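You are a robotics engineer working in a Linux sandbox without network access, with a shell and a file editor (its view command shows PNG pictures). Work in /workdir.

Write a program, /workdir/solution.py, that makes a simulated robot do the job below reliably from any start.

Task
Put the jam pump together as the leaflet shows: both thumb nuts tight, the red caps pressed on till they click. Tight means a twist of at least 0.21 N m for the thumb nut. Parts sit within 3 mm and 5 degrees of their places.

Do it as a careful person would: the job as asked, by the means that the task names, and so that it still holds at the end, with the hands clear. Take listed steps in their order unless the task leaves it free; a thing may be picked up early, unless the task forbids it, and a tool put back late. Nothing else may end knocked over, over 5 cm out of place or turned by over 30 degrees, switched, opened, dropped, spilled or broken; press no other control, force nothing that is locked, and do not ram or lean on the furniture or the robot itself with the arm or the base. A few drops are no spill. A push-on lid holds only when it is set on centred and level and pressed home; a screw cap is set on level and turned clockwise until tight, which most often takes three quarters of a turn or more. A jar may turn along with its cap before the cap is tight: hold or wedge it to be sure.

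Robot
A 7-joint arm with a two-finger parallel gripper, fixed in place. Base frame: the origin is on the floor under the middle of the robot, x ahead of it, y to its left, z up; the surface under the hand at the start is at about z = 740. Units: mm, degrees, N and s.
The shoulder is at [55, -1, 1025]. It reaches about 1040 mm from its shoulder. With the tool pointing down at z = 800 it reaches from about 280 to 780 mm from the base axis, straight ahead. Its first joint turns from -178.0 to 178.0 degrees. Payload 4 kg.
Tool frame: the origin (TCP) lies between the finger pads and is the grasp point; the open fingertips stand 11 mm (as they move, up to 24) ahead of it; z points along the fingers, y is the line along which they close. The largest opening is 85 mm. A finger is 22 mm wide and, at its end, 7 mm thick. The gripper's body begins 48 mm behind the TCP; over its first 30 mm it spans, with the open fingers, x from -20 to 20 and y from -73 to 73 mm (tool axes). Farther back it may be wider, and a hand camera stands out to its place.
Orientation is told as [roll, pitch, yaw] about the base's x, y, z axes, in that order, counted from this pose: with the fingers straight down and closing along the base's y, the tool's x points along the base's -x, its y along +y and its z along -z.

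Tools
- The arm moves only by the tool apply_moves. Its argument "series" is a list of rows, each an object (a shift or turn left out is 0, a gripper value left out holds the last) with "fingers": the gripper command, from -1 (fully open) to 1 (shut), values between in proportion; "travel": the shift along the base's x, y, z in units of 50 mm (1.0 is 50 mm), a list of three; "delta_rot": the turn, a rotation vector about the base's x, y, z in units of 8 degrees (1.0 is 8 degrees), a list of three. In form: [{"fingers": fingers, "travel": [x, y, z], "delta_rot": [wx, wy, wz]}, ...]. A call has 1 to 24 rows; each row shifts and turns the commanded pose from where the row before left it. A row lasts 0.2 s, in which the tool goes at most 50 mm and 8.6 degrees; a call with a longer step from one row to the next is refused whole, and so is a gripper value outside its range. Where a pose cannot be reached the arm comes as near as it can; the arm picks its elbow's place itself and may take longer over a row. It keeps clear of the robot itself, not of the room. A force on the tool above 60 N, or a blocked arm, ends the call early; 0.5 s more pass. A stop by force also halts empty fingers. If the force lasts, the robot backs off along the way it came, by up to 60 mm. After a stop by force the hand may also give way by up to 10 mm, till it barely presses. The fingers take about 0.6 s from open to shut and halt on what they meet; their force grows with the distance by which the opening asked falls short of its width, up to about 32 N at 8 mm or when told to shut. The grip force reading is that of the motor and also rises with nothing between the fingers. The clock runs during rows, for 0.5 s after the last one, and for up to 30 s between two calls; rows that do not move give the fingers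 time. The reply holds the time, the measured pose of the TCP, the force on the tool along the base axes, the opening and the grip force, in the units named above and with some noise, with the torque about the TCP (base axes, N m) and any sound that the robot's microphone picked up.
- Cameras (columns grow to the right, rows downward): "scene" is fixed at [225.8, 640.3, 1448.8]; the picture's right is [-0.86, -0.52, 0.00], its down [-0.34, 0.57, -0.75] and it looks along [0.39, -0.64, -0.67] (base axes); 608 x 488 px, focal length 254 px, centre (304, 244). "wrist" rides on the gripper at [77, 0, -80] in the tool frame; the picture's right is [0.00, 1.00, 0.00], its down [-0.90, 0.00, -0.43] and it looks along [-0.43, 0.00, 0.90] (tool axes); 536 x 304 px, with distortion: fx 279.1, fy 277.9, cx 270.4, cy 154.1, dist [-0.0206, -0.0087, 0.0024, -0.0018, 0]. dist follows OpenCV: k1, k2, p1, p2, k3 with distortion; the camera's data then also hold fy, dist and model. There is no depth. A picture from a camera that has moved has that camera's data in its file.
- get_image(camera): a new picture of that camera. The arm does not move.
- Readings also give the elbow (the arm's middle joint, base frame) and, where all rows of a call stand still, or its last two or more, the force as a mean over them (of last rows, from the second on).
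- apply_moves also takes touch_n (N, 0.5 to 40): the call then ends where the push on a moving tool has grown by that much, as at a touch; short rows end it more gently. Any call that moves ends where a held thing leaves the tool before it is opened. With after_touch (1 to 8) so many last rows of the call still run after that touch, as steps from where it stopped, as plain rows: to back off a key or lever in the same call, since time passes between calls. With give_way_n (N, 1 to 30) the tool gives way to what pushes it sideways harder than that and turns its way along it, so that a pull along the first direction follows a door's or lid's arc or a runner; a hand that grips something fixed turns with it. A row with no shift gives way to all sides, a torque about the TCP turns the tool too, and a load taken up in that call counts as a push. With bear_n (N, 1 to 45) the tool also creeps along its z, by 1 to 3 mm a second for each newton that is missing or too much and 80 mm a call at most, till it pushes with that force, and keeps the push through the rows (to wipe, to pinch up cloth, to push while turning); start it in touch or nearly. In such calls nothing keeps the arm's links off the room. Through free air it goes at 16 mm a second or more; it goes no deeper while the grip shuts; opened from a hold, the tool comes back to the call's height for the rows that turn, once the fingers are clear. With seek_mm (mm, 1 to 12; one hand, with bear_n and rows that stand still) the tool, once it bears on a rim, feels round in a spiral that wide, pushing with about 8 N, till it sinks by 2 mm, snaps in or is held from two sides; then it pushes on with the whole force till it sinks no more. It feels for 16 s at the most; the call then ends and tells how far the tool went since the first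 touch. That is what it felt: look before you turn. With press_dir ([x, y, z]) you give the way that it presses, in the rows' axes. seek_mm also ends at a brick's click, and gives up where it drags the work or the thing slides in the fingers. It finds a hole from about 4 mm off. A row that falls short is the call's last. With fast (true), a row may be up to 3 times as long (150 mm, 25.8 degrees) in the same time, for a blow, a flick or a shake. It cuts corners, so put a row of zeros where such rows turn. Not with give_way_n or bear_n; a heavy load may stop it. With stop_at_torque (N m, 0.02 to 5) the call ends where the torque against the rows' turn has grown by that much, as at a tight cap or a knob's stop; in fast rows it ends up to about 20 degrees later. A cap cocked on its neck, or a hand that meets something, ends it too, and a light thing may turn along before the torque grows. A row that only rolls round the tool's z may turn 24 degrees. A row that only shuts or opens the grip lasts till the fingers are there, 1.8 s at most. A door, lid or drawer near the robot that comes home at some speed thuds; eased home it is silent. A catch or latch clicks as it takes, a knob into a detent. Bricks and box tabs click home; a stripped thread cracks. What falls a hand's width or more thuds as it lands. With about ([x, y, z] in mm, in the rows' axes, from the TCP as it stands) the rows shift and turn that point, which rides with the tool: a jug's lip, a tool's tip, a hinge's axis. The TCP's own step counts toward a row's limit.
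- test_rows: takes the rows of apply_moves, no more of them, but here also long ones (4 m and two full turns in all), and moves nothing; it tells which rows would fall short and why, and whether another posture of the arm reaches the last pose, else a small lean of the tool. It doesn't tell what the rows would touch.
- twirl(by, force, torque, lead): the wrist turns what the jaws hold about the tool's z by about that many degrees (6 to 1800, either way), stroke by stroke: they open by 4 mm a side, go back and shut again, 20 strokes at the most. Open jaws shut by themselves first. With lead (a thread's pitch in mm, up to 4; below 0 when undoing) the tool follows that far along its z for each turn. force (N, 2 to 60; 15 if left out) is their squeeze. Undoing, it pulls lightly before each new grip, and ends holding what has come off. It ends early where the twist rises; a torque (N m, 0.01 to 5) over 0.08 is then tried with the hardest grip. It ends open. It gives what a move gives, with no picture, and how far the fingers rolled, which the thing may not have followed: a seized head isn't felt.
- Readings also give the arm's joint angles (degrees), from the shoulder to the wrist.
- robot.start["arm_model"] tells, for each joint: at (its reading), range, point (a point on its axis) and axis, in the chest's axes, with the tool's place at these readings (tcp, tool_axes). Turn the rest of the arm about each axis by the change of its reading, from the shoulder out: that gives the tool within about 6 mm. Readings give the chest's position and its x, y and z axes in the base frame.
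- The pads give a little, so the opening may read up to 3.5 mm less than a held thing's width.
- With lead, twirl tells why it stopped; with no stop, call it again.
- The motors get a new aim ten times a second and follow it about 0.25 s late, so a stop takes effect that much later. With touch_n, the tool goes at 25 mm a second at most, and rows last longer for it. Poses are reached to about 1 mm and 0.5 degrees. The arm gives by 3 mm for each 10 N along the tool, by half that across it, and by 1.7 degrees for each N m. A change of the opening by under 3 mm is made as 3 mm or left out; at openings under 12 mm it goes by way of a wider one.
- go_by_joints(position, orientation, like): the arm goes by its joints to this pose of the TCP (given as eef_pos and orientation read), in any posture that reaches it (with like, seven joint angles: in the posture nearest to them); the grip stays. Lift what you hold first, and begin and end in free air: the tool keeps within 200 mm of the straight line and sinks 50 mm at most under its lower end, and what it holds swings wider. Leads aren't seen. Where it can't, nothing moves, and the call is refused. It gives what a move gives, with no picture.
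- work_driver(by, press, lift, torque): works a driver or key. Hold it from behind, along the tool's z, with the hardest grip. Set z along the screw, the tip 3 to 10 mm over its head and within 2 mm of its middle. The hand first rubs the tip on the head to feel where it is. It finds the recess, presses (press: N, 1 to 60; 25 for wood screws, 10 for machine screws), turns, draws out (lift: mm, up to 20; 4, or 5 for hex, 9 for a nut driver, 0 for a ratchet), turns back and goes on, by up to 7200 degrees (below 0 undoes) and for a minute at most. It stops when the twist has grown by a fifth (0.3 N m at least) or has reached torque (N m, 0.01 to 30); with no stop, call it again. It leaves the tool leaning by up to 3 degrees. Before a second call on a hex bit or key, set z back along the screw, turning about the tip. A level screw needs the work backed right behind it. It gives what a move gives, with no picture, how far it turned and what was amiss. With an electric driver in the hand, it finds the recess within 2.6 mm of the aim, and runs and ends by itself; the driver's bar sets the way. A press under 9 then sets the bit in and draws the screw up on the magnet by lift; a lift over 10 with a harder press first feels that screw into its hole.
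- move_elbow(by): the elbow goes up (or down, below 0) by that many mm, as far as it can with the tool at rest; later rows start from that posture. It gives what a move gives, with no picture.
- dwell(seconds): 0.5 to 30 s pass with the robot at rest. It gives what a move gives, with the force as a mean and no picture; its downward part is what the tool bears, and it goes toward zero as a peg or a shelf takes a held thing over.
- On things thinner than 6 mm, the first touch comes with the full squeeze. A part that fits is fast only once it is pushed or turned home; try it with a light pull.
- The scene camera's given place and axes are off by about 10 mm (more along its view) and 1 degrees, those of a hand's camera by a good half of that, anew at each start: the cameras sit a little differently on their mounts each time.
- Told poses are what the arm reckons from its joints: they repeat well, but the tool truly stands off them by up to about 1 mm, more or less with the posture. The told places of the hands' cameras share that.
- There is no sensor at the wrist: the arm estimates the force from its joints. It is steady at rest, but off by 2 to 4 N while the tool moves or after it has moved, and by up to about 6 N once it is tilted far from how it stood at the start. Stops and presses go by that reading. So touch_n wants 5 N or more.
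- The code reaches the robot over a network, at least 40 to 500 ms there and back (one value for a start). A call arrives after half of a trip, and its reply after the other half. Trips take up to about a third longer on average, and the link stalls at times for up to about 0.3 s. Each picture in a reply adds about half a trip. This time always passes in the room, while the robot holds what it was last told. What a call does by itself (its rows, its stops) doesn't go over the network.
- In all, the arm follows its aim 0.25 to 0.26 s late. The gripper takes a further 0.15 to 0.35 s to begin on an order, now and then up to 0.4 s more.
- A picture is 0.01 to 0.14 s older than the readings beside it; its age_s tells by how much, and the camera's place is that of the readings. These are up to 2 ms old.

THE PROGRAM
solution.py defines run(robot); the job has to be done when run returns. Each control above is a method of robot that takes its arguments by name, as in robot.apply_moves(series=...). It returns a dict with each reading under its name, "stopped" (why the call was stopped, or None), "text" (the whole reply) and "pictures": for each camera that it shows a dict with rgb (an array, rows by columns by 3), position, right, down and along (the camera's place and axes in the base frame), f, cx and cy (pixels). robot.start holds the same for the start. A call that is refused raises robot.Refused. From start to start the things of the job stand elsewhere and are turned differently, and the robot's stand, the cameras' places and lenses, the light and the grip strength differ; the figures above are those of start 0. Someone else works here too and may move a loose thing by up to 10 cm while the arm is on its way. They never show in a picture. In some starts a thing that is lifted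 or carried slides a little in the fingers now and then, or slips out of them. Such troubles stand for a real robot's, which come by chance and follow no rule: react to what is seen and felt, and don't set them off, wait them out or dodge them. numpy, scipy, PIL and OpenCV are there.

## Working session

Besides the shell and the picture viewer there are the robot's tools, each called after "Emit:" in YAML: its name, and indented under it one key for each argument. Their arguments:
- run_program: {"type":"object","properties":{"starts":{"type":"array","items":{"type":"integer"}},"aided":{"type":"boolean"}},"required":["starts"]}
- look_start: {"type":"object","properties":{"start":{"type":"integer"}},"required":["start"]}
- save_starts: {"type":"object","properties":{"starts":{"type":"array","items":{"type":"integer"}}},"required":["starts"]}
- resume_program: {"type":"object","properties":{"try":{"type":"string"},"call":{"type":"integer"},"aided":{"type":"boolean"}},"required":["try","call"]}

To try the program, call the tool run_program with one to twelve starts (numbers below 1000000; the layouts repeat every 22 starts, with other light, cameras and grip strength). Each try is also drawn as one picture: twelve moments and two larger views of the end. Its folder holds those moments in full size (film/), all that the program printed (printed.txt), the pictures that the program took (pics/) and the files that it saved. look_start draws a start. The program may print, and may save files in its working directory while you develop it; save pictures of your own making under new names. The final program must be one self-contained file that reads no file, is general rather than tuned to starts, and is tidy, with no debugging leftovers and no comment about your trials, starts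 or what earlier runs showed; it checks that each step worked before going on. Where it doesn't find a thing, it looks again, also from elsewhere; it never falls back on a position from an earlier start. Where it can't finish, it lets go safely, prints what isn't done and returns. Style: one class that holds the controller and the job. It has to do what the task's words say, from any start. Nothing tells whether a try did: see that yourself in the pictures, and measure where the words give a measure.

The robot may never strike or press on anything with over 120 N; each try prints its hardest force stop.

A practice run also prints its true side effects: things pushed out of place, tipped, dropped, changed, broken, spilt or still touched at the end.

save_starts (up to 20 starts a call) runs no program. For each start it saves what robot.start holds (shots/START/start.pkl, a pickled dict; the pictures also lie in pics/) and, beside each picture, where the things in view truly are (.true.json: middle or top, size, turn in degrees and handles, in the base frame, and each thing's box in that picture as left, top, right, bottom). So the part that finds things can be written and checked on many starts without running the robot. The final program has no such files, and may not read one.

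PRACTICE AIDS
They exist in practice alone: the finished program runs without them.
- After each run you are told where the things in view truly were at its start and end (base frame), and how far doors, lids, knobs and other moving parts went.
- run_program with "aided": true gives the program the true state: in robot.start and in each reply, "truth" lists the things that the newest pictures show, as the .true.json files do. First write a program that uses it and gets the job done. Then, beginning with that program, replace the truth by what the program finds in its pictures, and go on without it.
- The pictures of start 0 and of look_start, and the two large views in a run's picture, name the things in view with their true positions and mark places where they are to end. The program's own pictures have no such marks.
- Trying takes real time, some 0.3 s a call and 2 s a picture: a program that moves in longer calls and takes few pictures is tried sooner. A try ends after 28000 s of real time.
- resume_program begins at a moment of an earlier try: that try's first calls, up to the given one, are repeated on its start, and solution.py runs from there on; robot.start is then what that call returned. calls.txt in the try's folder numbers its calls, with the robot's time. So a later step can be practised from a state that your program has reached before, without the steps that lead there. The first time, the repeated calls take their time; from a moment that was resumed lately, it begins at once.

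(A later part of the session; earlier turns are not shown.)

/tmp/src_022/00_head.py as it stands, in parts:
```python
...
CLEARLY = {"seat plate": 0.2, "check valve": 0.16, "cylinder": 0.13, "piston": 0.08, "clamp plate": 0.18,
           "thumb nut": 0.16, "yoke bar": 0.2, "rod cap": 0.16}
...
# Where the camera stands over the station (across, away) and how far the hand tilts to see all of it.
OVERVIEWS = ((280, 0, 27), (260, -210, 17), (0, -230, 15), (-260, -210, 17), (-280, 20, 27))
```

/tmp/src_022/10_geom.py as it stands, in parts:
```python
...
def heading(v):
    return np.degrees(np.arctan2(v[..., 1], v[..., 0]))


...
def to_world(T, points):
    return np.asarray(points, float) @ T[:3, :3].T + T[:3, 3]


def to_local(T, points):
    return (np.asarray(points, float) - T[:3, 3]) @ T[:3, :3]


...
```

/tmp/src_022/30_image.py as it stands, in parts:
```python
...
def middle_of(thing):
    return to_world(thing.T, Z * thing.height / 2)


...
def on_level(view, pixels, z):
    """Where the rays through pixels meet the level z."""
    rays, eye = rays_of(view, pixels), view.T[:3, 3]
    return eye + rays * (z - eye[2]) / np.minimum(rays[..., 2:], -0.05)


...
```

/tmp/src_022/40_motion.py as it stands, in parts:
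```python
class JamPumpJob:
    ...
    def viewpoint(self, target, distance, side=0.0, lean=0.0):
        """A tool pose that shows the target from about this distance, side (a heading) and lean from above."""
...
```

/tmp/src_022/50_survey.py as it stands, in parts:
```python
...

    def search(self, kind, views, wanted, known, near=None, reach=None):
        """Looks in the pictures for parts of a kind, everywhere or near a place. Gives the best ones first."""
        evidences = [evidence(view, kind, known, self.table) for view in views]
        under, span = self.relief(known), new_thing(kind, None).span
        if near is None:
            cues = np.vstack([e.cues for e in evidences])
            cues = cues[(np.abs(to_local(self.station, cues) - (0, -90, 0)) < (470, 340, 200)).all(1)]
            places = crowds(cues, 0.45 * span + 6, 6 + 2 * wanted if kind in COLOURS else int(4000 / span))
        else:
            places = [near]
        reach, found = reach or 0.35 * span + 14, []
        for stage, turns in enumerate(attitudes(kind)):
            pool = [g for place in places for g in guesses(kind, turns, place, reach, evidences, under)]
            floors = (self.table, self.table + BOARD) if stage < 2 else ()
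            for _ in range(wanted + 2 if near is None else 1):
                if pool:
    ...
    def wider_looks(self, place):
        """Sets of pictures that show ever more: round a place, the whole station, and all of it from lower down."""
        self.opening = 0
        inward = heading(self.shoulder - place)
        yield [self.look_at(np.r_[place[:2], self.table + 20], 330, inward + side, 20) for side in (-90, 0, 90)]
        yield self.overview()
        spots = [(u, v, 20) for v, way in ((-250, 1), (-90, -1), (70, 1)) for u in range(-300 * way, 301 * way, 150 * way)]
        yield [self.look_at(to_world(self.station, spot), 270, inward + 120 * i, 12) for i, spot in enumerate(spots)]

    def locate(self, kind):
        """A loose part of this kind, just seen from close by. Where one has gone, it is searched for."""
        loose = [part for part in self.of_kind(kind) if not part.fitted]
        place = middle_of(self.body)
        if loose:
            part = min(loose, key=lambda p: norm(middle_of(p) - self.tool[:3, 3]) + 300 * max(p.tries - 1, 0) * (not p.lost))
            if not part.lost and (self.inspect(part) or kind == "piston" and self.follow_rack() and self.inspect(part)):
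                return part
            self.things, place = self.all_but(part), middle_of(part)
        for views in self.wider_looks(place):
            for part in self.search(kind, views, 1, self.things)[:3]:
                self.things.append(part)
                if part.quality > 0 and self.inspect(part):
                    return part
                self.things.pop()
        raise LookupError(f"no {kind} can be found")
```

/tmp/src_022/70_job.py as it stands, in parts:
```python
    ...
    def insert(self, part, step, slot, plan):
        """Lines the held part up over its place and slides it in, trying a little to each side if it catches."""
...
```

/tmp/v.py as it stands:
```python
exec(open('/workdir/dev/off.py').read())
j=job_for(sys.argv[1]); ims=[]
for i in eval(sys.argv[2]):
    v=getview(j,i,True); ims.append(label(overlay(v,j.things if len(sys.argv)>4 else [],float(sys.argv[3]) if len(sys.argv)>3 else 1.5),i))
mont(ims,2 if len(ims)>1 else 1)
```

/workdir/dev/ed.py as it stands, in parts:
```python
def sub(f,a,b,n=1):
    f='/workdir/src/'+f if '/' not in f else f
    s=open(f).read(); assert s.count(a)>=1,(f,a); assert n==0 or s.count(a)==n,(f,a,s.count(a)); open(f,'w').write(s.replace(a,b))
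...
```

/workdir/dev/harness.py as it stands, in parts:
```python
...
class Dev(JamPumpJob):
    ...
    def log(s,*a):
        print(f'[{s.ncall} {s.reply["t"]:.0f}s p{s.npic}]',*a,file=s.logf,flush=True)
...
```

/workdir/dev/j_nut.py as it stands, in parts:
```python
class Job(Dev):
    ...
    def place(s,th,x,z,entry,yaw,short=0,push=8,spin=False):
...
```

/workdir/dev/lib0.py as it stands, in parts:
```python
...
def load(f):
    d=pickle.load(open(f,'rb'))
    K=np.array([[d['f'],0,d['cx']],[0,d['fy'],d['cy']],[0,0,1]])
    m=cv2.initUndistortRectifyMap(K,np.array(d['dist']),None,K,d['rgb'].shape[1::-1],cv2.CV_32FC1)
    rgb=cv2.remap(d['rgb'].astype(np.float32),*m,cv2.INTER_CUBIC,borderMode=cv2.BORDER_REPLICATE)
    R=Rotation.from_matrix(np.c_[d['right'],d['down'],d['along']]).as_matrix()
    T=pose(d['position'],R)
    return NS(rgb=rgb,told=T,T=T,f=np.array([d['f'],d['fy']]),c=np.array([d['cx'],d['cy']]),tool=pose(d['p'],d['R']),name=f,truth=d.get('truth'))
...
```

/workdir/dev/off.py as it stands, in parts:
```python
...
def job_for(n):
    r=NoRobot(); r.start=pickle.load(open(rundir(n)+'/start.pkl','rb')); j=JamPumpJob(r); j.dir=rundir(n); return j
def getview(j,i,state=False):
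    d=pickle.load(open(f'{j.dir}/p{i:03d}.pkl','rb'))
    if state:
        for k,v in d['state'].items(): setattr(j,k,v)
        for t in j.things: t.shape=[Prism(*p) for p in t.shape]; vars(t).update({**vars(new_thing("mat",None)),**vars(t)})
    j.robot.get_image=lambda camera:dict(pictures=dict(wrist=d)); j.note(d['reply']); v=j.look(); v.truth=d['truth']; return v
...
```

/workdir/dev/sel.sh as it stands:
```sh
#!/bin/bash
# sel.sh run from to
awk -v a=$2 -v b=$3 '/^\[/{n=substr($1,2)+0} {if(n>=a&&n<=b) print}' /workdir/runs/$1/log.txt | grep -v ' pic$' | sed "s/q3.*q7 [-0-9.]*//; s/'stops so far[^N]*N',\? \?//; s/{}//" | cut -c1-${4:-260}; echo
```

View /tmp/a.png

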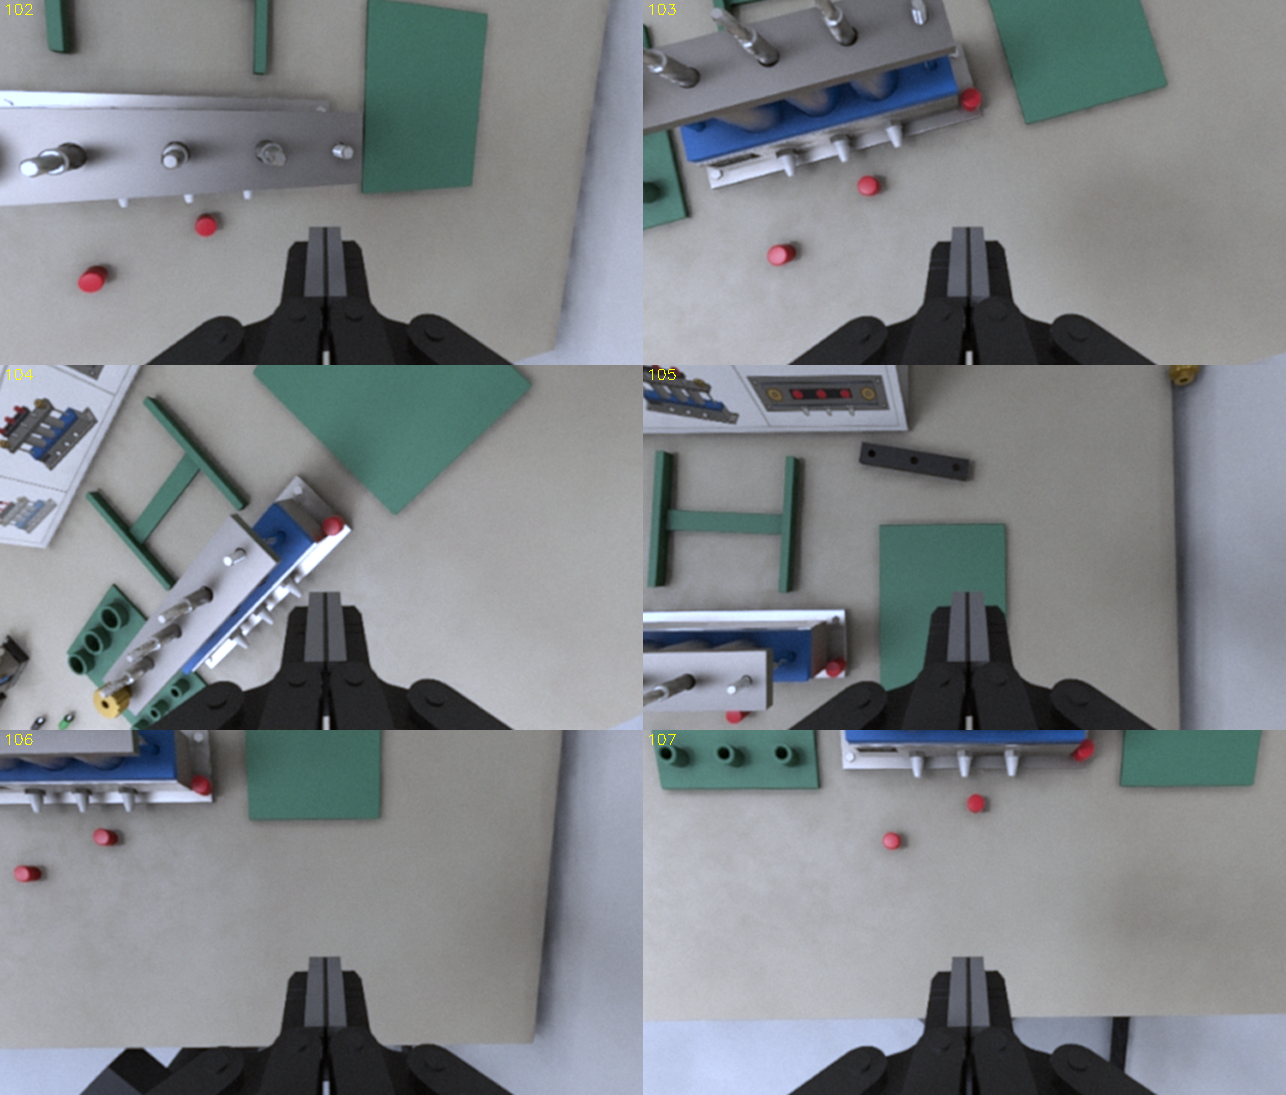

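```bash
cd /workdir; cat > /tmp/q.py <<'E'
exec(open('/workdir/dev/off.py').read())
j=job_for('022_start110')
v=getview(j,105,True)
for px in [(451,8),(441,10),(447,300)]:
    p=on_level(v,np.array(px,float),j.table+(12 if px==(451,8) else 0)); print(px,p.round(),to_local(j.station,p).round(), np.linalg.norm((p-j.shoulder)[:2]))
v=getview(j,106,True)
for px in [(446,260),(10,265)]:
    p=on_level(v,np.array(px,float),j.table); print(px,p.round(),to_local(j.station,p).round(), np.linalg.norm((p-j.shoulder)[:2]))
print(j.station.round(2), j.shoulder, to_local(j.station,j.shoulder))
E
python3 /tmp/q.py; python3 /tmp/v.py 022_start110 "[105,115,123,124]" 1.2; cat dev/off.py
```

```text
(451, 8) [  249. -1006.   752.] [536. 211.  12.] 1023.426061659452
(441, 10) [  256. -1004.   740.] [529. 215.   0.] 1022.8062748096738
(447, 300) [ -38. -708.  740.] [ 528. -202.    0.] 715.0657638305681
(446, 260) [-210. -541.  740.] [ 531. -442.   -0.] 604.7358725795243
(10, 265) [265. -62. 740.] [-144. -443.    0.] 214.39864658442775
[[  -0.71    0.71    0.    477.51]
 [  -0.71   -0.71    0.   -476.98]
 [   0.      0.      1.    739.76]
 [   0.      0.      0.      1.  ]] [  60.     0.1 1024.8] [ -43.16 -632.5   285.04]
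# offline helpers: load saved pictures into a job without robot
import glob,pickle,sys,time,re
exec(''.join(open(f).read() for f in sorted(glob.glob('/workdir/src/*.py'))))
np.set_printoptions(suppress=True,precision=2,linewidth=200)
class NoRobot:
    class Refused(Exception): pass
def rundir(n): return glob.glob(f'/workdir/runs/00[89]_start{n}')[0] if isinstance(n,int) else '/workdir/runs/'+n
def job_for(n):
    r=NoRobot(); r.start=pickle.load(open(rundir(n)+'/start.pkl','rb')); j=JamPumpJob(r); j.dir=rundir(n); return j
def getview(j,i,state=False):
    d=pickle.load(open(f'{j.dir}/p{i:03d}.pkl','rb'))
    if state:
        for k,v in d['state'].items(): setattr(j,k,v)
        for t in j.things: t.shape=[Prism(*p) for p in t.shape]; vars(t).update({**vars(new_thing("mat",None)),**vars(t)})
    j.robot.get_image=lambda camera:dict(pictures=dict(wrist=d)); j.note(d['reply']); v=j.look(); v.truth=d['truth']; return v
def overlay(v,things,sc=2,step=3,col=(255,0,255),crop=None):
    im=cv2.resize(np.clip(v.rgb,0,255).astype(np.uint8)[:,:,::-1],None,fx=sc,fy=sc,interpolation=cv2.INTER_CUBIC).copy()
    for th in things:
        P,px,*_=own_edges(v,th,step*norm(v.T[:3,3]-middle_of(th))/280)
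        for p in px[in_sight(v,P,v.fingers+[o for o in things if o is not th])]: cv2.circle(im,tuple(int(round(x)) for x in (p+.5)*sc-.5),1 if sc>1.9 else 0,col,-1)
    if crop is not None:
        c=(project(v,crop[0])*sc).astype(int); im=cv2.getRectSubPix(im,(crop[1],crop[1]),(float(c[0]),float(c[1])))
    return im
def mont(ims,cols,out='/tmp/a.png'):
    ims=list(ims)
    while len(ims)%cols: ims.append(ims[0]*0)
    cv2.imwrite(out,np.vstack([np.hstack(ims[i:i+cols]) for i in range(0,len(ims),cols)]))
def label(im,t): cv2.putText(im,str(t),(3,14),0,0.5,(0,255,255),1); return im
TRUE={}
for l in open('/workdir/dev/list.txt'):
    if l.startswith('=='): cur=TRUE.setdefault(int(l.split()[1]),[])
    else:
        m=re.match(r'\s+([a-z ]+) (\[.*?\]) (\[.*?\]) (\S+) (\S+)',l)
        if m: cur.append((m[1],np.array(eval(m[2])),float(m[4]),float(m[5])))
def kit(n):
    j=job_for(n)
    for k,v in pickle.load(open('/tmp/kit.pkl','rb'))[n].items(): setattr(j,k,v)
    for t in j.things: t.shape=[Prism(*p) for p in t.shape]; vars(t).update({**vars(new_thing("mat",None)),**vars(t)})
    return j,[getview(j,i) for i in range(9)]
TRUE=pickle.load(open('/workdir/dev/true.pkl','rb'))
def others(j,V):
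    j.things+=j.search('clamp plate',V,1,list(j.things),to_world([t for t in j.things if t.kind=='rest'][0].T,(0,44,19)),20)[:1]
    j.things+=[new_thing('piston',j.rack.T@pose((x,66,6))) for x in CUPS]
    for kind,cnt in (('yoke bar',1),('check valve',3),('rod cap',3),('thumb nut',2)): j.things+=j.search(kind,V,cnt,list(j.things))[:cnt]
def full(n):
    j,V=kit(n); j.things=pickle.load(open(f'/tmp/things{n}.pkl','rb'))
    for t in j.things: t.shape=[Prism(*p) for p in t.shape]; vars(t).update({**vars(new_thing("mat",None)),**vars(t)})
    j.body=j.of_kind('body')[0]; return j,V
def fences(j):
    L=j.of_kind('leaflet')
    if L: j.things=[t for t in j.things if t.kind not in('leaflet','next station')]+[new_thing("leaflet stand", L[0].T), new_thing("next station", j.station)]
def events(run,pat):
    for l in open(rundir(run)+'/log.txt'):
        m=re.match(r'\[\d+ \d+s p(\d+)\] '+pat+r'.*?\[(.*?)\]',l)
        if m: yield int(m[1]),np.array(m[2].split(),float),l
```

View /tmp/a.png

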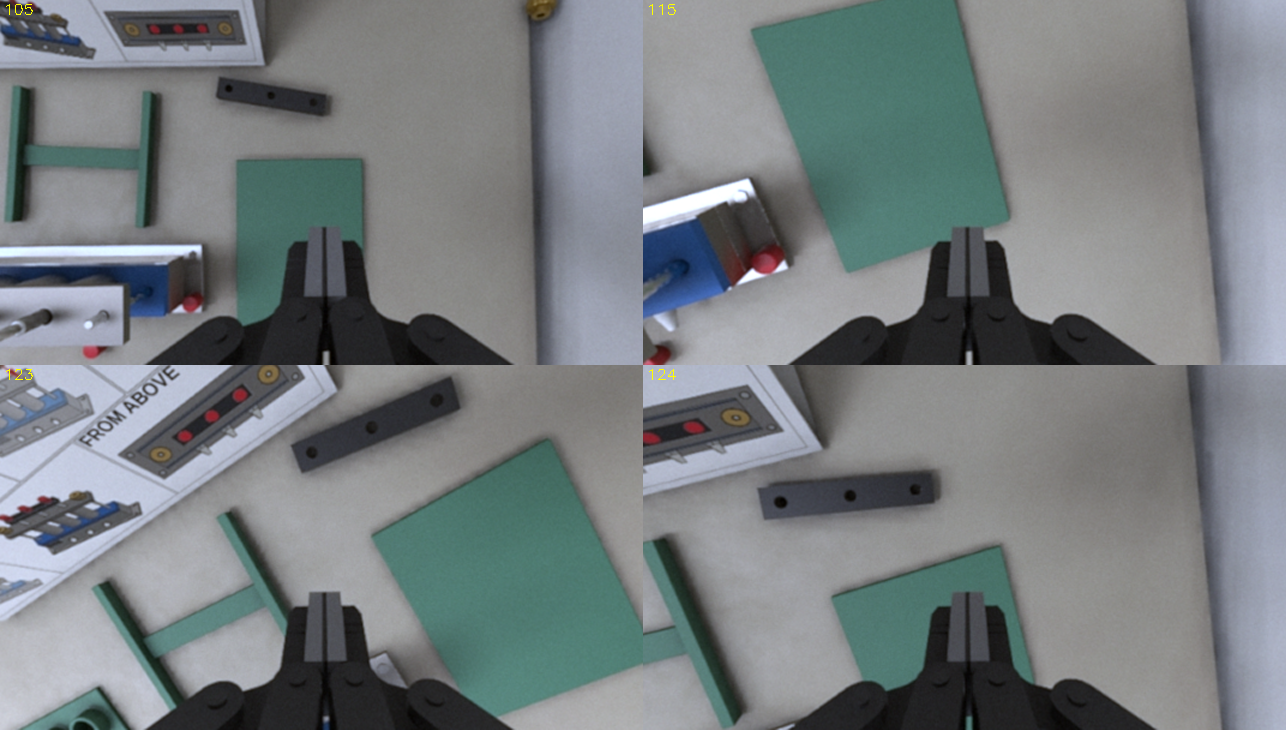

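View /workdir/runs/022_start110/film/11_893s.png

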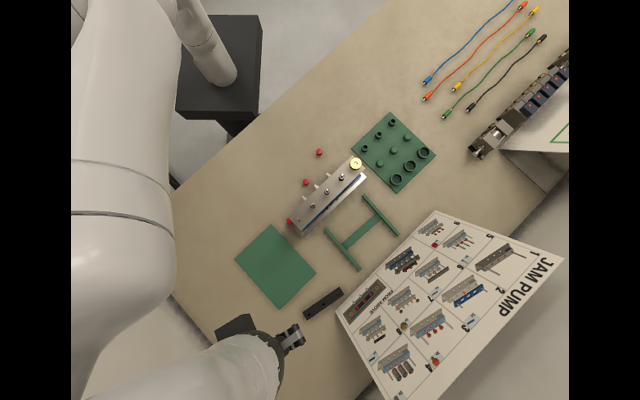

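```bash
cd /workdir; for f in runs/01[4-9]_*/log.txt runs/02*/log.txt; do grep -n -B1 "TROUBLE the part slipped" $f | grep "apply" | while read l; do n=$(echo "$l" | cut -d- -f1); echo "$f $(echo "$l" | cut -c1-110)"; tail -n +$n $f | grep -m2 -E "ATTEMPT|INSPECT.*True|PICK|FOUND" | cut -c1-200; done; done; cat dev/j_full.py
```

```text
runs/014_start10/log.txt 195-[125 232s p41]   . apply 13  [362.6, -333.7, 966.2] [0.3, -0.4, 150.2] F [-1.3  1.7  0. ] T [-0.16, -0.11,
[125 232s p41] ATTEMPT cylinder
[135 249s p46] INSPECT True cylinde [ 291.29 -360.8   757.61] ax90.0 h25.4 q0.33L  ERR [ 0.29  0.2  -0.39] tilt 90 yaw -65.0
runs/016_start21/log.txt 487-[340 677s p96]   . apply 4  [575.0, 1.2, 936.4] [0.6, -2.4, -90.1] F [ 0.  -1.2 -0.6] T [0.13, -0.07, -0.2
[340 677s p96] ATTEMPT clamp plate
[350 723s p101] INSPECT True clamp p [568.71   1.72 870.92] ax11.4 h86.3 q0.38f  ERR [-0.29 -0.28 -0.08] tilt 11 yaw -94.0
runs/016_start21/log.txt 518-[362 748s p103]   . apply 3  [576.5, -0.2, 956.4] [1.1, 0.1, -90.1] F [ 0.2 -2.4 -0.8] T [0.42, -0.02, -0.
[362 748s p103] ATTEMPT clamp plate
[372 793s p108] INSPECT True clamp p [569.31   1.63 871.14] ax11.6 h86.4 q0.41f  ERR [ 0.31 -0.37  0.14] tilt 11 yaw -94.0
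runs/016_start21/log.txt 548-[383 816s p110]   . apply 3  [577.5, -0.7, 958.3] [1.2, -0.4, -89.7] F [-0.1 -0.8  2.7] T [0.18, 0.03, -0.
[383 816s p110] ATTEMPT clamp plate
[393 862s p115] INSPECT True clamp p [566.29   1.76 870.16] ax10.8 h84.6 q0.29f  ERR [ 0.29 -0.24 -0.84] tilt 11 yaw -95.0
runs/018_start5/log.txt 282-[191 329s p60]   . apply 21  [402.2, 266.5, 947.3] [0.1, -0.2, -149.8] F [-0.2 -0.6  0.1] T [0.25, -0.02, 
[194 340s p60] ATTEMPT cylinder
[204 359s p65] INSPECT True cylinde [425.32 197.69 758.87] ax90.0 h109.8 q0.46f  ERR [-0.68 -0.31  0.87] tilt 90 yaw 19.0
runs/019_start30/log.txt 231-[150 310s p49]   . apply 8  [392.6, -303.3, 915.3] [0.3, 0.2, 165.2] F [-1.7 -1.6  1.2] T [0.16, -0.2, -0.
[150 310s p49] ATTEMPT cylinder
[160 333s p54] INSPECT True cylinde [ 406.14 -376.22  759.19] ax89.6 h100.6 q0.45f  ERR [0.14 0.78 1.19] tilt 90 yaw -171.0
runs/019_start30/log.txt 560-[401 803s p113]   . apply 14  [584.2, -712.2, 941.9] [0.1, 40.0, 134.9] F [-0.8  0.6  1.1] T [0.02, -0.09,
[401 803s p113] ATTEMPT thumb nut
[421 835s p123] INSPECT True thumb n [ 316.39 -415.84  754.86] ax90.0 h-149.2 q0.34L  ERR [-208.61 -163.84 -122.14] tilt 0 yaw -115.0
runs/019_start30/log.txt 967-[772 1463s p147]   . apply 5 {'touch_n': 18} [669.8, -581.0, 796.9] [2.5, 26.0, 155.4] F [ 0.3 -0.9  0.4] 
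[772 1463s p147] ATTEMPT yoke bar
[782 1478s p152] INSPECT True yoke ba [ 680.61 -585.59  750.94] ax4.4 h153.5 q0.51f  ERR [ 0.61  1.41 -0.06] tilt 5 yaw -27.0
runs/019_start37/log.txt 168-[104 203s p34]   . apply 18  [664.4, -298.7, 931.8] [-0.1, -0.1, -179.9] F [-0.7  0.  -0.5] T [0.0, -0.13,
[104 203s p34] ATTEMPT check valve
[114 216s p39] INSPECT True check v [ 698.24 -196.96  753.51] ax180.0 h-180.0 q0.36L  ERR [ 0.24  0.04 -0.49] tilt 180 yaw -83.0
runs/019_start37/log.txt 281-[181 338s p58]   . apply 5 {'touch_n': 18} [534.1, -351.4, 844.9] [0.1, -0.2, 44.9] F [-1.   0.5 -1.1] T [
[181 338s p58] ATTEMPT cylinder
[191 352s p63] INSPECT True cylinde [ 534.27 -350.61  780.16] ax0.0 h0.0 q0.58L  ERR [ 0.27  0.39 -0.84] tilt 0 yaw 46.0
runs/019_start38/log.txt 273-[184 321s p55]   . apply 18  [553.1, 438.2, 962.3] [-0.1, 0.1, -120.1] F [ 0.3 -0.9  2.6] T [-0.02, -0.05,
[184 321s p55] ATTEMPT cylinder
[194 338s p60] INSPECT True cylinde [573.   386.32 764.3 ] ax91.6 h-90.1 q0.44f  ERR [0.   0.32 1.3 ] tilt 89 yaw -179.0
runs/020_start36/log.txt 286-[189 322s p62]   . apply 12  [332.2, -612.1, 998.8] [-0.1, -0.3, -149.8] F [ 0.1 -0.9  0.6] T [0.11, -0.06
[189 322s p62] ATTEMPT piston
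[199 364s p67] INSPECT True piston [ 355.1  -673.83  759.78] ax106.2 h109.6 q0.15f  ERR [-0.9   1.17  0.78] tilt 107 yaw -144.0
runs/020_start36/log.txt 659-[461 838s p96]   . apply 3  [154.0, -530.5, 957.8] [-0.1, 0.7, 179.9] F [ 0.3  0.8 -0.2] T [0.07, 0.03, -0
[461 838s p96] ATTEMPT clamp plate
runs/020_start46/log.txt 240-[159 303s p48]   . apply 16  [528.3, 113.3, 966.7] [-0.4, 0.1, -119.9] F [0.8 0.6 0.7] T [-0.23, 0.31, 0.2
[159 303s p48] ATTEMPT cylinder
[169 317s p53] INSPECT True cylinde [489.68 170.99 774.16] ax0.0 h-0.0 q0.52L  ERR [-0.32 -0.01 -0.84] tilt 0 yaw 111.0
runs/022_start101/log.txt 270-[179 337s p57]   . apply 19  [412.6, 468.7, 964.5] [-0.2, 0.2, -134.6] F [-0.1 -0.8  0.3] T [0.16, -0.06, 
[179 337s p57] ATTEMPT cylinder
[189 350s p62] INSPECT True cylinde [415.16 461.07 780.16] ax0.0 h0.0 q0.52L 
runs/022_start104/log.txt 211-[136 243s p43]   . apply 9  [379.9, 22.1, 891.8] [0.1, 0.2, 106.1] F [-1.1  0.2 -2.7] T [-0.27, -0.32, -0.
[136 243s p43] ATTEMPT cylinder
[147 269s p48] INSPECT True cylinde [327.19  56.96 759.19] ax89.7 h138.9 q0.50f 
runs/022_start106/log.txt 407-[281 550s p87]   . apply 5 {'touch_n': 18} [713.5, -0.1, 796.7] [0.0, 0.0, 90.0] F [ 0.5 -0.3 -1. ] T [-0.
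[281 550s p87] ATTEMPT clamp plate
[291 584s p92] INSPECT True clamp p [714.1   -0.37 758.76] ax0.0 h89.8 q0.54L 
runs/022_start107/log.txt 121-[66 167s p24]   . apply 5 {'touch_n': 18} [284.1, -302.6, 808.3] [-0.1, -0.1, 30.2] F [-0.2 -1.4  0.6] T [
[66 167s p24] ATTEMPT check valve
[76 184s p29] INSPECT True check v [ 294.94 -324.72  751.06] ax90.0 h-65.0 q0.33L 
runs/022_start107/log.txt 955-[727 1345s p138]   . apply 1  [373.6, -444.5, 951.3] [-0.1, 0.1, 105.4] F [-1.3 -0.9 -0.8] T [0.2, -0.19, 
[727 1345s p138] ATTEMPT rod cap
[730 1349s p140] ATTEMPT rod cap
runs/022_start110/log.txt 529-[373 819s p102]   . apply 14  [306.9, -483.9, 944.2] [0.2, 0.2, 56.6] F [-0.2  0.3  1.8] T [-0.15, 0.1, 0.
[373 819s p102] ATTEMPT thumb nut
def fmt(t): return f"{t.kind[:7]} {middle_of(t)} ax{angle(t.T[:3,2],Z):.1f} h{heading(t.T[:3,0]):.1f} q{t.quality:.2f}{'L' if t.level else 'f'}"
class Job(Dev):
    MAXCALLS=1500; MAXSIM=2600; MAXREAL=3000
    truth=None
    def look(s):
        v=super().look(); return v
    def command(s,c,**k):
        r=super().command(c,**k)
        if c=='get_image': s.truth=r.get('truth')
        return r
    def tr(s,p):
        L=[t for t in s.truth or [] if t['name']==p.kind]
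        if not L: return ''
        t=min(L,key=lambda t:norm(t['centre']-middle_of(p))); return f" ERR {middle_of(p)-t['centre']} tilt {t['tilt']} yaw {t['yaw']}"
    def survey(s):
        super().survey(); s.log('SURVEY table',s.table,'mount',(inv(s.told_mount)@s.mount)[:3,3])
        for t in s.things: s.log('  T',fmt(t))
    def inspect(s,p):
        r=super().inspect(p); s.log('INSPECT',r,fmt(p),s.tr(p)); return r
    def search(s,kind,*a,**k):
        r=super().search(kind,*a,**k); s.log('  search',' | '.join(fmt(p) for p in r[:4])); return r
    def plan(s,p,*a):
        t=time.time(); r=super().plan(p,*a)
        s.log('PLAN',p.kind,f'{time.time()-t:.0f}s',r and f'cost {r.cost:.1f} grip {r.grip[:3,3]} pitch {rotvec(FINGERS_DOWN@r.grip[:3,:3].T)[1]:.0f} drop {r.drop} span {r.span:.0f} q {s.posture(r.grasp[None])[0][0].round()}'); return r
    def sighted(s,p):
        try: r=super().sighted(p)
        except RuntimeError: s.log('SEEN no',s.tr(p)); raise
        s.log('SEEN',r,s.tr(p)); return r
    def feel(s,*a):
        r=super().feel(*a); s.log('FEEL',round(r,2)); return r
    def measure_grip(s,p,v,**k):
        g=p.grip.copy(); super().measure_grip(p,v,**k)
        s.log('GRIP',3*(k['down']>0),'d',p.grip[:3,3]-g[:3,3],'rot',rotvec(p.grip[:3,:3]@g[:3,:3].T),'q',support(p,[evidence(v,p.kind,[],s.table)]),s.tr(p))
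    def advance(s,sh,**k):
        r=super().advance(sh,**k)
        if r>1.5: s.log('LEFT',round(r,1),'of',round(norm(sh),1))
        return r
    def check(s,p,slot):
        try: super().check(p,slot)
        finally: s.log('CHECK',fmt(p),to_local(slot,p.T[:3,3]),s.tr(p))
    def attempt(s,step,slot):
        s.log('ATTEMPT',step.kind)
        try: return super().attempt(step,slot)
        except RuntimeError as e: s.log('TROUBLE',e); raise
    def screw(s,nut,deg):
        r=super().screw(nut,deg)
        if s.truth is not None:
            T=s.command('get_image',camera='wrist').get('truth') or []
        else: T=[]
        s.log('SCREW',round(deg),r,[(t['name'][:5],t['centre'][2],t['yaw'],t['tilt']) for t in T if t['name'] in('thumb nut','clamp plate') and t['centre'][2]>800]); return r
    def press(s,cap):
        try: super().press(cap)
        finally: s.log('PRESS',s.clicked)
    def ease(s,g,**k):
        r=super().ease(g,**k)
        if r>1.5: s.log('LEFT ease',round(r,1))
        return r
    def wiggle(s,w,mm):
        z=s.tool[2,3]; super().wiggle(w,mm); s.log('WIGGLE' if mm!=2.2 else 'ledge',round(mm,1),'at',round(bottom_of(new_thing(s.held.kind,s.tool@s.held.grip))-s.table,1),'sank',round(z-s.tool[2,3],1))
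    def drag_out(s,p):
        s.log('DRAG',fmt(p)); super().drag_out(p)
    def lower(s,p,step,drop):
        r=super().lower(p,step,drop)
        if not r: s.log('TROUBLE not lowered')
        return r
```

```bash
cd /workdir; for s in 102 107 109; do echo == $s; dev/brief.sh 022_start$s; done; cat dev/brief.sh dev/ev.sh dev/s.sh dev/build.sh
```

```text
== 102
56 check valve 60 NOT check

== 107
55 check valve 66 TROUBLE the part slipped out of the fingers
161 cylinder 167 TROUBLE the part is no longer where it was
276 clamp plate 294 TROUBLE not lowered 303 L 2.3 305 L 3.9 308 W2.4 147.7 s0.0 310 W3.6 147.1 s0.1 311 L 2.7 314 W2.4 147.1 s0.1 316 W3.6 147.8 s0.1 317 L 14.2 318 TROUBLE not lowered 332 L 1.6 335 W2.4 123.5 s1.9
681 yoke bar 692 L 1.7 702 TROUBLE the part is not seen in its place
709 rod cap 727 TROUBLE the part slipped out of the fingers
727 rod cap 730 TROUBLE the part is not seen in its place
730 rod cap 734 NOT rod

== 109
188 cylinder 197 TROUBLE the fingers met something on their way in
285 clamp plate 315 L 2.6
389 thumb nut 395 TROUBLE the part is no longer where it was
395 thumb nut 399 NOT thumb

#!/bin/bash
# brief.sh run [pattern]
/workdir/dev/ev.sh $1 "${2:-ATTEMPT|SEEK|AGAIN|WIGGLE|LEFT ease|TROUBLE|DRAG|INSPECT False|DROPPED}" 100 | sed 's/^\[\([0-9]*\) [0-9]*s p[0-9]*\]/\1/; s/ATTEMPT/@/; s/AGAIN/@/; s/DROPPED/@DROP/; s/LEFT ease/L/; s/WIGGLE \(...\)[0-9]* at/W\1/; s/sank /s/; s/INSPECT False \([a-z]*\).*/NOT \1/' | tr '\n' ' ' | sed 's/ \([0-9]*\) @/\n\1/g' | grep -E ' L |W[0-9]|TROUBLE|DRAG|SEEK|NOT|DROP' | cut -c1-700; echo
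#!/bin/bash
# ev.sh run [pattern]
grep -v '\]   \. \|\]   T \|  search' /workdir/runs/$1/log.txt | grep -E "${2:-.}" | sed 's/  */ /g; s/\[ /[/g' | cut -c1-${3:-150}
#!/bin/bash
/workdir/dev/sel.sh $1 $2 $3 400 | sed "s/  */ /g; s/ T \[[^]]*\]//; s/apply//; s/^\[\([0-9]*\) [0-9]*s \(p[0-9]*\)\]/\1 \2/; s/[{}']//g; s/, / /g; s/stopped in //; s/touch_n/t/" | grep -v search | cut -c1-${4:-165}
#!/bin/bash
cd /workdir
if [ -z "$1" ]; then cat src/*.py > solution.py; else cat src/*.py dev/harness.py dev/$1.py > solution.py; fi
python3 -m py_compile solution.py && wc -l solution.py
```

```bash
cd /workdir; nproc; awk 'length>120{print FILENAME":"FNR": "length}' src/*.py; cat dev/harness.py; ls dev; python3 - <<'E'
import pickle
T=pickle.load(open('/workdir/dev/true.pkl','rb'))
print(T.keys()); print(T[0][:30])
E
```

```text
2
src/50_survey.py:256: 123
src/50_survey.py:264: 125


# ======== dev harness
import pickle, time, signal, os, traceback
np.set_printoptions(suppress=True, precision=2, linewidth=200)
import copyreg; copyreg.pickle(Prism, lambda p:(tuple,(tuple(p),)))
class Watchdog(BaseException): pass
class Dev(JamPumpJob):
    MAXCALLS=1500; MAXSIM=2200; MAXREAL=2400; VERB=False
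    def __init__(s,robot):
        s.ncall=0; s.npic=0; s.t0=time.time(); s.sim0=robot.start['t']; s.treal={}
        s.logf=open('log.txt','w')
        super().__init__(robot)
        pickle.dump(robot.start,open('start.pkl','wb'))
    def log(s,*a):
        print(f'[{s.ncall} {s.reply["t"]:.0f}s p{s.npic}]',*a,file=s.logf,flush=True)
    def command(s,control,**k):
        s.ncall+=1
        if s.ncall>s.MAXCALLS or s.reply['t']-s.sim0>s.MAXSIM or time.time()-s.t0>s.MAXREAL: raise Watchdog()
        t=time.time(); r=super().command(control,**k); s.treal[control]=s.treal.get(control,0)+time.time()-t
        if control=='get_image':
            P=r['pictures'][k['camera']]
            pickle.dump(dict(P,p=s.tool[:3,3].copy(),R=s.tool[:3,:3].copy(),gap=s.gap,truth=r.get('truth'),call=s.ncall,reply={a:b for a,b in s.reply.items() if a not in('pictures','truth')},
               state={a:b for a,b in vars(s).items() if a in('things','held','station','body','rack','mount','told_mount','table','balance','aim','opening')}),open(f'p{s.npic:03d}.pkl','wb')); s.npic+=1
            s.log('  . pic')
        else:
            ex={a:b for a,b in r.items() if a not in('t','eef_pos','orientation','force','ft_torque','finger_gap','gripper_force','stopped','text','pictures','truth','elbow','chest position','chest axes','arm_model','joint angles','mean force',"joints allow a turn about the tool's z of")}
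            s.log('  .',control[:5],len(k.get('series',[])),{a:b for a,b in k.items() if a not in('series','position','orientation','like')} or '',r['eef_pos'],r['orientation'],'F',s.force,'T',r['ft_torque'],'gap',r['finger_gap'],r['gripper_force'],'q3',r['joint angles'][2],'q7',r['joint angles'][6],str(ex).replace("the force on the tool changed by as much as was asked; the commanded pose now lies on the row's line, as far along as the tool got",'TOUCH') if ex else '')
        return r
def alarm(*a): raise Watchdog()
def run(robot):
    job=Job(robot)
    try:
        signal.signal(signal.SIGALRM,alarm); signal.alarm(job.MAXREAL+30)
    except Exception as e: print('no alarm',e)
    try: job.run()
    except Watchdog: print('WATCHDOG')
    except Exception: job.log(traceback.format_exc()); print(traceback.format_exc()[-150:])
    print('real',round(time.time()-job.t0),'cpu',round(time.process_time()),'pics',job.npic,{a:round(b) for a,b in job.treal.items()},time.strftime('%H:%M:%S',time.gmtime(job.t0)))
base.py
brief.sh
build.sh
cal0.py
cal1.py
cal2.py
cal5.pkl
chk.py
e1.py
e2.py
e3.py
ed.py
ev.sh
fake.py
grip.py
harness.py
hist.py
insp.py
j_exp1.py
j_exp2.py
j_exp3.py
j_full.py
j_mech.py
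j_nut.py
j_nut2.py
j_survey.py
lib0.py
list.py
list.txt
mont.py
off.py
par.sh
pg.sh
pi.sh
s.sh
sel.sh
show.py
tri.py
true.pkl
v.png
v2.png
w_a.png
w_b.png
dict_keys([0, 1, 2, 3, 4, 5, 6, 7, 8, 9, 10, 11, 12, 13, 14, 15, 16, 17, 18, 19, 20, 21])
[('check valve', array([484., -51., 754.]), 106.0, 0.0), ('check valve', array([ 671., -407.,  754.]), -43.0, 0.0), ('clamp plate', array([ 543., -538.,  759.]), -138.0, 0.0), ('cylinder', array([ 505., -270.,  775.]), -74.0, 50.0), ('cylinder', array([ 541., -102.,  775.]), 49.0, 0.0), ('cylinder', array([ 752., -351.,  775.]), -7.0, 0.0), ('piston', array([ 616., -347.,  802.]), -135.0, 0.0), ('piston', array([ 659., -305.,  802.]), -135.0, 0.0), ('piston', array([ 701., -262.,  802.]), -135.0, 0.0), ('rod cap', array([ 299., -479.,  754.]), 64.0, 0.0), ('rod cap', array([ 343., -360.,  748.]), -65.0, 0.0), ('rod cap', array([ 381., -264.,  748.]), -4.0, 0.0), ('seat plate', array([ 484., -472.,  759.]), -138.0, 0.0), ('thumb nut', array([  59., -482.,  750.]), -23.0, 0.0), ('thumb nut', array([ 324., -295.,  750.]), 100.0, 0.0), ('yoke bar', array([ 403., -712.,  746.]), 35.0, 0.0), ('check valve', array([ 756., -224.,  754.]), 62.0, 0), ('parts board', array([ 258., -612.,  743.]), -135.0, 0), ('peg board', array([ 612., -258.,  752.]), -135.0, 0), ('orange plug', array([723., -74., 747.]), 134.0, 90), ('plate rest', array([ 513., -505.,  747.]), -138.0, 0)]
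```

```bash
cd /workdir; cat dev/ed.py; cat dev/fake.py; cat > /tmp/q.py <<'E'
exec(open('/workdir/dev/off.py').read())
for s in range(100,112):
    j=job_for(f'022_start{s}')
    v=getview(j,12,True)
    print(s,s%22,'shoulder in station',to_local(j.station,j.shoulder).round(), 'head',round(heading(j.station[:3,1])), 'max r',max(norm((middle_of(t)-j.shoulder)[:2]) for t in j.things if t.kind in CLEARLY).round())
E
python3 /tmp/q.py
```

```text
def sub(f,a,b,n=1):
    f='/workdir/src/'+f if '/' not in f else f
    s=open(f).read(); assert s.count(a)>=1,(f,a); assert n==0 or s.count(a)==n,(f,a,s.count(a)); open(f,'w').write(s.replace(a,b))
def redef(f,name,new):
    import re
    f='/workdir/src/'+f; s=open(f).read(); m=re.search(r'^( *)def '+name+r'\(',s,re.M); ind=m[1]
    e=re.search(r'\n\n+(?= {0,%d}\S)'%len(ind),s[m.start():]); end=m.start()+e.start() if e else len(s.rstrip('\n'))
    if new.strip(): s=s[:m.start()]+new.strip('\n')+s[end:]
    else: s=s[:m.start()]+s[end:].lstrip('\n')
    open(f,'w').write(s)
# kinematic dry run with a fake robot
import sys,pickle,os,json
os.makedirs('/tmp/fk',exist_ok=True); os.chdir('/tmp/fk')
exec(open('/workdir/solution.py').read())
class Fake:
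    class Refused(Exception): pass
    def __init__(s,n):
        s.start=pickle.load(open(f'/workdir/shots/{n}/start.pkl','rb')); s.d=dict(s.start); s.T=pose(s.d['eef_pos'],FINGERS_DOWN)
        s.seat=[t for c in('scene','wrist') for t in json.load(open(f'/workdir/shots/{n}/pics/000_{c}.true.json'))['things'] if t['name']=='seat plate'][0]
    def rep(s,dt):
        s.d=dict(s.d,t=s.d['t']+dt,eef_pos=s.T[:3,3].round(1).tolist(),orientation=Rotation.from_matrix(s.T[:3,:3]@FINGERS_DOWN).as_euler('xyz',degrees=True).round(1).tolist()); return s.d
    def apply_moves(s,series,**k):
        assert 0<len(series)<=24
        for r in series:
            assert norm(r['travel'])<=1 and norm(r['delta_rot'])*8<=8.6
            s.T=nudged(s.T,np.r_[np.array(r['travel'])*50,np.radians(r['delta_rot'])*8])
        return s.rep(.2*len(series)+.7)
    def go_by_joints(s,position,orientation,like):
        s.T=pose(position,Rotation.from_euler('xyz',orientation,degrees=True).as_matrix()@FINGERS_DOWN); return s.rep(7)
    def get_image(s,camera):
        P=dict(s.start['pictures']['wrist']); C=s.T@inv(pose(s.start['eef_pos'],FINGERS_DOWN))@camera_pose(P)
        P.update(position=C[:3,3],right=C[:3,0],down=C[:3,1],along=C[:3,2],rgb=np.full((304,536,3),150,np.uint8))
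        uv=project(new_view(P,C),to_world(pose(s.seat['centre'],turn(Z,s.seat['yaw'])),[(114,26,5),(114,-26,5),(-114,-26,5),(-114,26,5)]))
        cv2.fillConvexPoly(P['rgb'],uv.astype(np.int32),(40,100,200)); return dict(pictures=dict(wrist=P))
for n in range(24):
    f=Fake(n); print(n,end=' '); run(f); print('   ',round(f.d['t']),[l.strip() for l in open('log.txt') if 'False' in l])
100 12 shoulder in station [ 100. -565.  284.] head 0 max r 704.0
101 13 shoulder in station [ 150. -565.  285.] head 0 max r 727.0
102 14 shoulder in station [  90. -624.  286.] head -90 max r 793.0
103 15 shoulder in station [ -94. -632.  285.] head -45 max r 779.0
104 16 shoulder in station [  50. -564.  285.] head 0 max r 749.0
105 17 shoulder in station [-100. -615.  285.] head 0 max r 827.0
106 18 shoulder in station [   0. -565.  285.] head 0 max r 733.0
107 19 shoulder in station [-143. -632.  285.] head -45 max r 831.0
108 20 shoulder in station [  58. -633.  285.] head -45 max r 787.0
109 21 shoulder in station [  -0. -615.  285.] head 0 max r 826.0
110 0 shoulder in station [ -43. -632.  285.] head -45 max r 791.0
111 1 shoulder in station [-201. -614.  285.] head 0 max r 879.0
```

```bash
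cd /workdir; diff -rq src /tmp/src_022; cat > /tmp/q.py <<'E'
exec(open('/workdir/dev/off.py').read())
for s in (101,111,110):
    j=job_for(f'022_start{s}')
    v=getview(j,12,True); j.held=None; j.opening=0
    print(s)
    for y in range(250,-451,-100):
        row=''
        for x in range(-620,546,100):
            p=to_world(j.station,(x,y,10))
            try: j.viewpoint(p,165,heading(j.shoulder-p),28); c='.'
            except RuntimeError: c='X'
            row+=f'{c}{norm((p-j.shoulder)[:2]):5.0f} '
        print(y,'\t',row)
E
python3 /tmp/q.py
```

```text
101
250 	 X 1121 . 1055 .  995 .  941 .  895 .  859 .  833 .  818 .  816 .  826 .  847 .  880 
150 	 . 1051 .  980 .  915 .  856 .  805 .  765 .  735 .  719 .  716 .  727 .  751 .  788 
50 	 .  986 .  910 .  839 .  774 .  718 .  672 .  638 .  619 .  616 .  629 .  657 .  698 
-50 	 .  926 .  845 .  768 .  697 .  634 .  582 .  543 .  520 .  516 .  531 .  564 .  612 
-150 	 .  875 .  788 .  705 .  627 .  556 .  495 .  449 .  421 .  416 .  435 .  475 .  530 
-250 	 .  832 .  740 .  651 .  566 .  486 .  415 .  358 .  323 .  317 .  341 .  390 .  456 
-350 	 .  799 .  704 .  609 .  517 .  428 .  345 .  274 .  226 .  217 .  252 .  315 .  394 
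-450 	 .  779 .  680 .  581 .  484 .  387 .  294 .  205 .  135 .  119 .  174 .  257 .  350 
111
250 	 X  961 .  921 .  892 .  873 .  865 .  868 .  883 .  909 .  945 .  989 . 1041 . 1100 
150 	 .  872 .  828 .  795 .  774 .  765 .  769 .  786 .  814 .  854 .  903 .  960 . 1024 
50 	 .  786 .  737 .  700 .  675 .  665 .  669 .  689 .  721 .  766 .  820 .  883 .  951 
-50 	 .  703 .  648 .  605 .  577 .  565 .  570 .  593 .  630 .  681 .  742 .  810 .  884 
-150 	 .  626 .  564 .  514 .  479 .  465 .  471 .  498 .  543 .  601 .  669 .  744 .  824 
-250 	 .  555 .  484 .  425 .  383 .  365 .  373 .  407 .  460 .  527 .  603 .  686 .  772 
-350 	 .  496 .  414 .  343 .  290 .  265 .  277 .  320 .  386 .  464 .  549 .  638 .  730 
-450 	 .  450 .  359 .  274 .  203 .  166 .  183 .  244 .  325 .  415 .  508 .  604 .  700 
110
250 	 X 1054 . 1003 .  960 .  925 .  900 .  886 .  883 .  891 .  910 .  940 .  979 . 1026 
150 	 .  972 .  916 .  869 .  830 .  802 .  786 .  783 .  792 .  814 .  847 .  890 .  941 
50 	 .  894 .  833 .  780 .  737 .  705 .  687 .  683 .  694 .  718 .  755 .  803 .  860 
-50 	 .  820 .  753 .  694 .  645 .  609 .  588 .  583 .  595 .  624 .  666 .  720 .  783 
-150 	 .  752 .  678 .  612 .  556 .  514 .  489 .  483 .  498 .  532 .  581 .  642 .  712 
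-250 	 .  692 .  611 .  537 .  472 .  421 .  390 .  383 .  402 .  443 .  501 .  570 .  648 
-350 	 .  642 .  554 .  471 .  396 .  333 .  293 .  283 .  308 .  360 .  429 .  509 .  595 
-450 	 .  605 .  511 .  419 .  332 .  254 .  198 .  184 .  220 .  288 .  371 .  461 .  554 
```

```bash
cd /workdir; cat > /tmp/e.py <<'E'
import sys; sys.path.insert(0,'/workdir/dev')
from ed import *
sub('00_head.py','''(-260, -210, 17), (-280, 20, 27))
''','''(-260, -210, 17), (-280, 20, 27))
# Corners (across, away) of where the kit is laid out, and of the table over which a part can roll from there.
KIT_AREA, TABLE_AREA = ((-470, -430), (470, 250)), ((-600, -445), (545, 250))
''')
sub('50_survey.py','''    def search(self, kind, views, wanted, known, near=None, reach=None):
        """Looks in the pictures for parts of a kind, everywhere or near a place. Gives the best ones first."""''','''    def search(self, kind, views, wanted, known, near=None, reach=None, area=KIT_AREA):
        """Looks in the pictures for parts of a kind, all over an area or near a place. Gives the best ones first."""''')
sub('50_survey.py','''            cues = cues[(np.abs(to_local(self.station, cues) - (0, -90, 0)) < (470, 340, 200)).all(1)]
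''','''            local = to_local(self.station, cues)
            cues = cues[((local > (*area[0], -200)) & (local < (*area[1], 200))).all(1)]
''')
sub('50_survey.py','''        spots = [(u, v, 20) for v, way in ((-250, 1), (-90, -1), (70, 1)) for u in range(-300 * way, 301 * way, 150 * way)]
''','''        spots = [(u * way, v, 20) for v, way in ((-270, 1), (-90, -1), (90, 1)) for u in range(-400, 401, 160)]
''')
sub('50_survey.py','''            part = min(loose, key=lambda p: norm(middle_of(p) - self.tool[:3, 3]) + 300 * max(p.tries - 1, 0) * (not p.lost))
''','''            setbacks = np.array([0 if part.lost else max(part.tries - 1, 0) for part in loose])
            part = loose[np.argmin([norm(middle_of(part) - self.tool[:3, 3]) for part in loose] + 300 * setbacks)]
''')
sub('50_survey.py','''self.search(kind, views, 1, self.things)[:3]:''','''self.search(kind, views, 1, self.things, area=TABLE_AREA)[:3]:''')
E
python3 /tmp/e.py; cat > /tmp/q.py <<'E'
exec(open('/workdir/dev/off.py').read())
for s in range(100+int(sys.argv[1]),112,2):
    j=job_for(f'022_start{s}')
    getview(j,16,True); j.held=None
    V=[getview(j,i) for i in range(1,6)]
    getview(j,9,True)
    j2=job_for(f'022_start{s}')
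    import re
    n=int(re.search(r'p(\d+)\] SURVEY',open(j.dir+'/log.txt').read())[1])
    getview(j,n,True)
    for kind in ('check valve','rod cap','thumb nut','cylinder','yoke bar'):
        r=j.search(kind,V,1,j.things,area=TABLE_AREA)[:2]
        print(s,kind,[(to_local(j.station,middle_of(p)).round().tolist(),round(p.quality,2)) for p in r if p.quality>0],flush=True)
E
(python3 /tmp/q.py 0 > /tmp/o0 & python3 /tmp/q.py 1 > /tmp/o1; wait); cat /tmp/o0 /tmp/o1 | grep -v '\[\]'
```

```text
100 cylinder [([54.0, 57.0, 55.0], np.float64(0.21)), ([110.0, -81.0, 65.0], np.float64(0.09))]
102 cylinder [([358.0, -86.0, 22.0], np.float64(0.08)), ([-86.0, -82.0, 73.0], np.float64(0.04))]
102 yoke bar [([38.0, 42.0, 16.0], np.float64(0.19)), ([-37.0, 48.0, 73.0], np.float64(0.02))]
104 cylinder [([114.0, -85.0, 70.0], np.float64(0.12)), ([231.0, -135.0, 37.0], np.float64(0.06))]
104 yoke bar [([-5.0, 30.0, 12.0], np.float64(0.27))]
106 cylinder [([-90.0, -168.0, 40.0], np.float64(0.09)), ([-276.0, -131.0, 18.0], np.float64(0.06))]
106 yoke bar [([-46.0, 33.0, 26.0], np.float64(0.16)), ([47.0, 33.0, 26.0], np.float64(0.09))]
108 cylinder [([113.0, 6.0, 65.0], np.float64(0.11)), ([361.0, 23.0, 18.0], np.float64(0.09))]
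108 yoke bar [([47.0, 34.0, 10.0], np.float64(0.07))]
110 cylinder [([91.0, 4.0, 36.0], np.float64(0.11)), ([190.0, 170.0, 62.0], np.float64(0.08))]
101 cylinder [([307.0, 159.0, 24.0], np.float64(0.17)), ([363.0, -35.0, 18.0], np.float64(0.16))]
101 yoke bar [([-2.0, 34.0, 12.0], np.float64(0.03)), ([-24.0, 22.0, 21.0], np.float64(0.0))]
103 cylinder [([-85.0, -435.0, 18.0], np.float64(0.21)), ([-2.0, 64.0, 42.0], np.float64(0.06))]
103 yoke bar [([-41.0, 23.0, 28.0], np.float64(0.01))]
105 cylinder [([341.0, -111.0, 18.0], np.float64(0.08)), ([-287.0, -135.0, 18.0], np.float64(0.02))]
105 yoke bar [([-52.0, 61.0, 38.0], np.float64(0.21)), ([-36.0, -62.0, 34.0], np.float64(0.08))]
107 cylinder [([-75.0, -477.0, 24.0], np.float64(0.31)), ([-123.0, -427.0, 18.0], np.float64(0.26))]
107 yoke bar [([-26.0, 22.0, 27.0], np.float64(0.09))]
109 cylinder [([-293.0, -134.0, 33.0], np.float64(0.14)), ([112.0, -80.0, 68.0], np.float64(0.1))]
109 yoke bar [([-158.0, -68.0, 10.0], np.float64(0.09)), ([-48.0, 28.0, 45.0], np.float64(0.01))]
111 cylinder [([79.0, 16.0, 60.0], np.float64(0.24)), ([-118.0, -117.0, 60.0], np.float64(0.04))]
```

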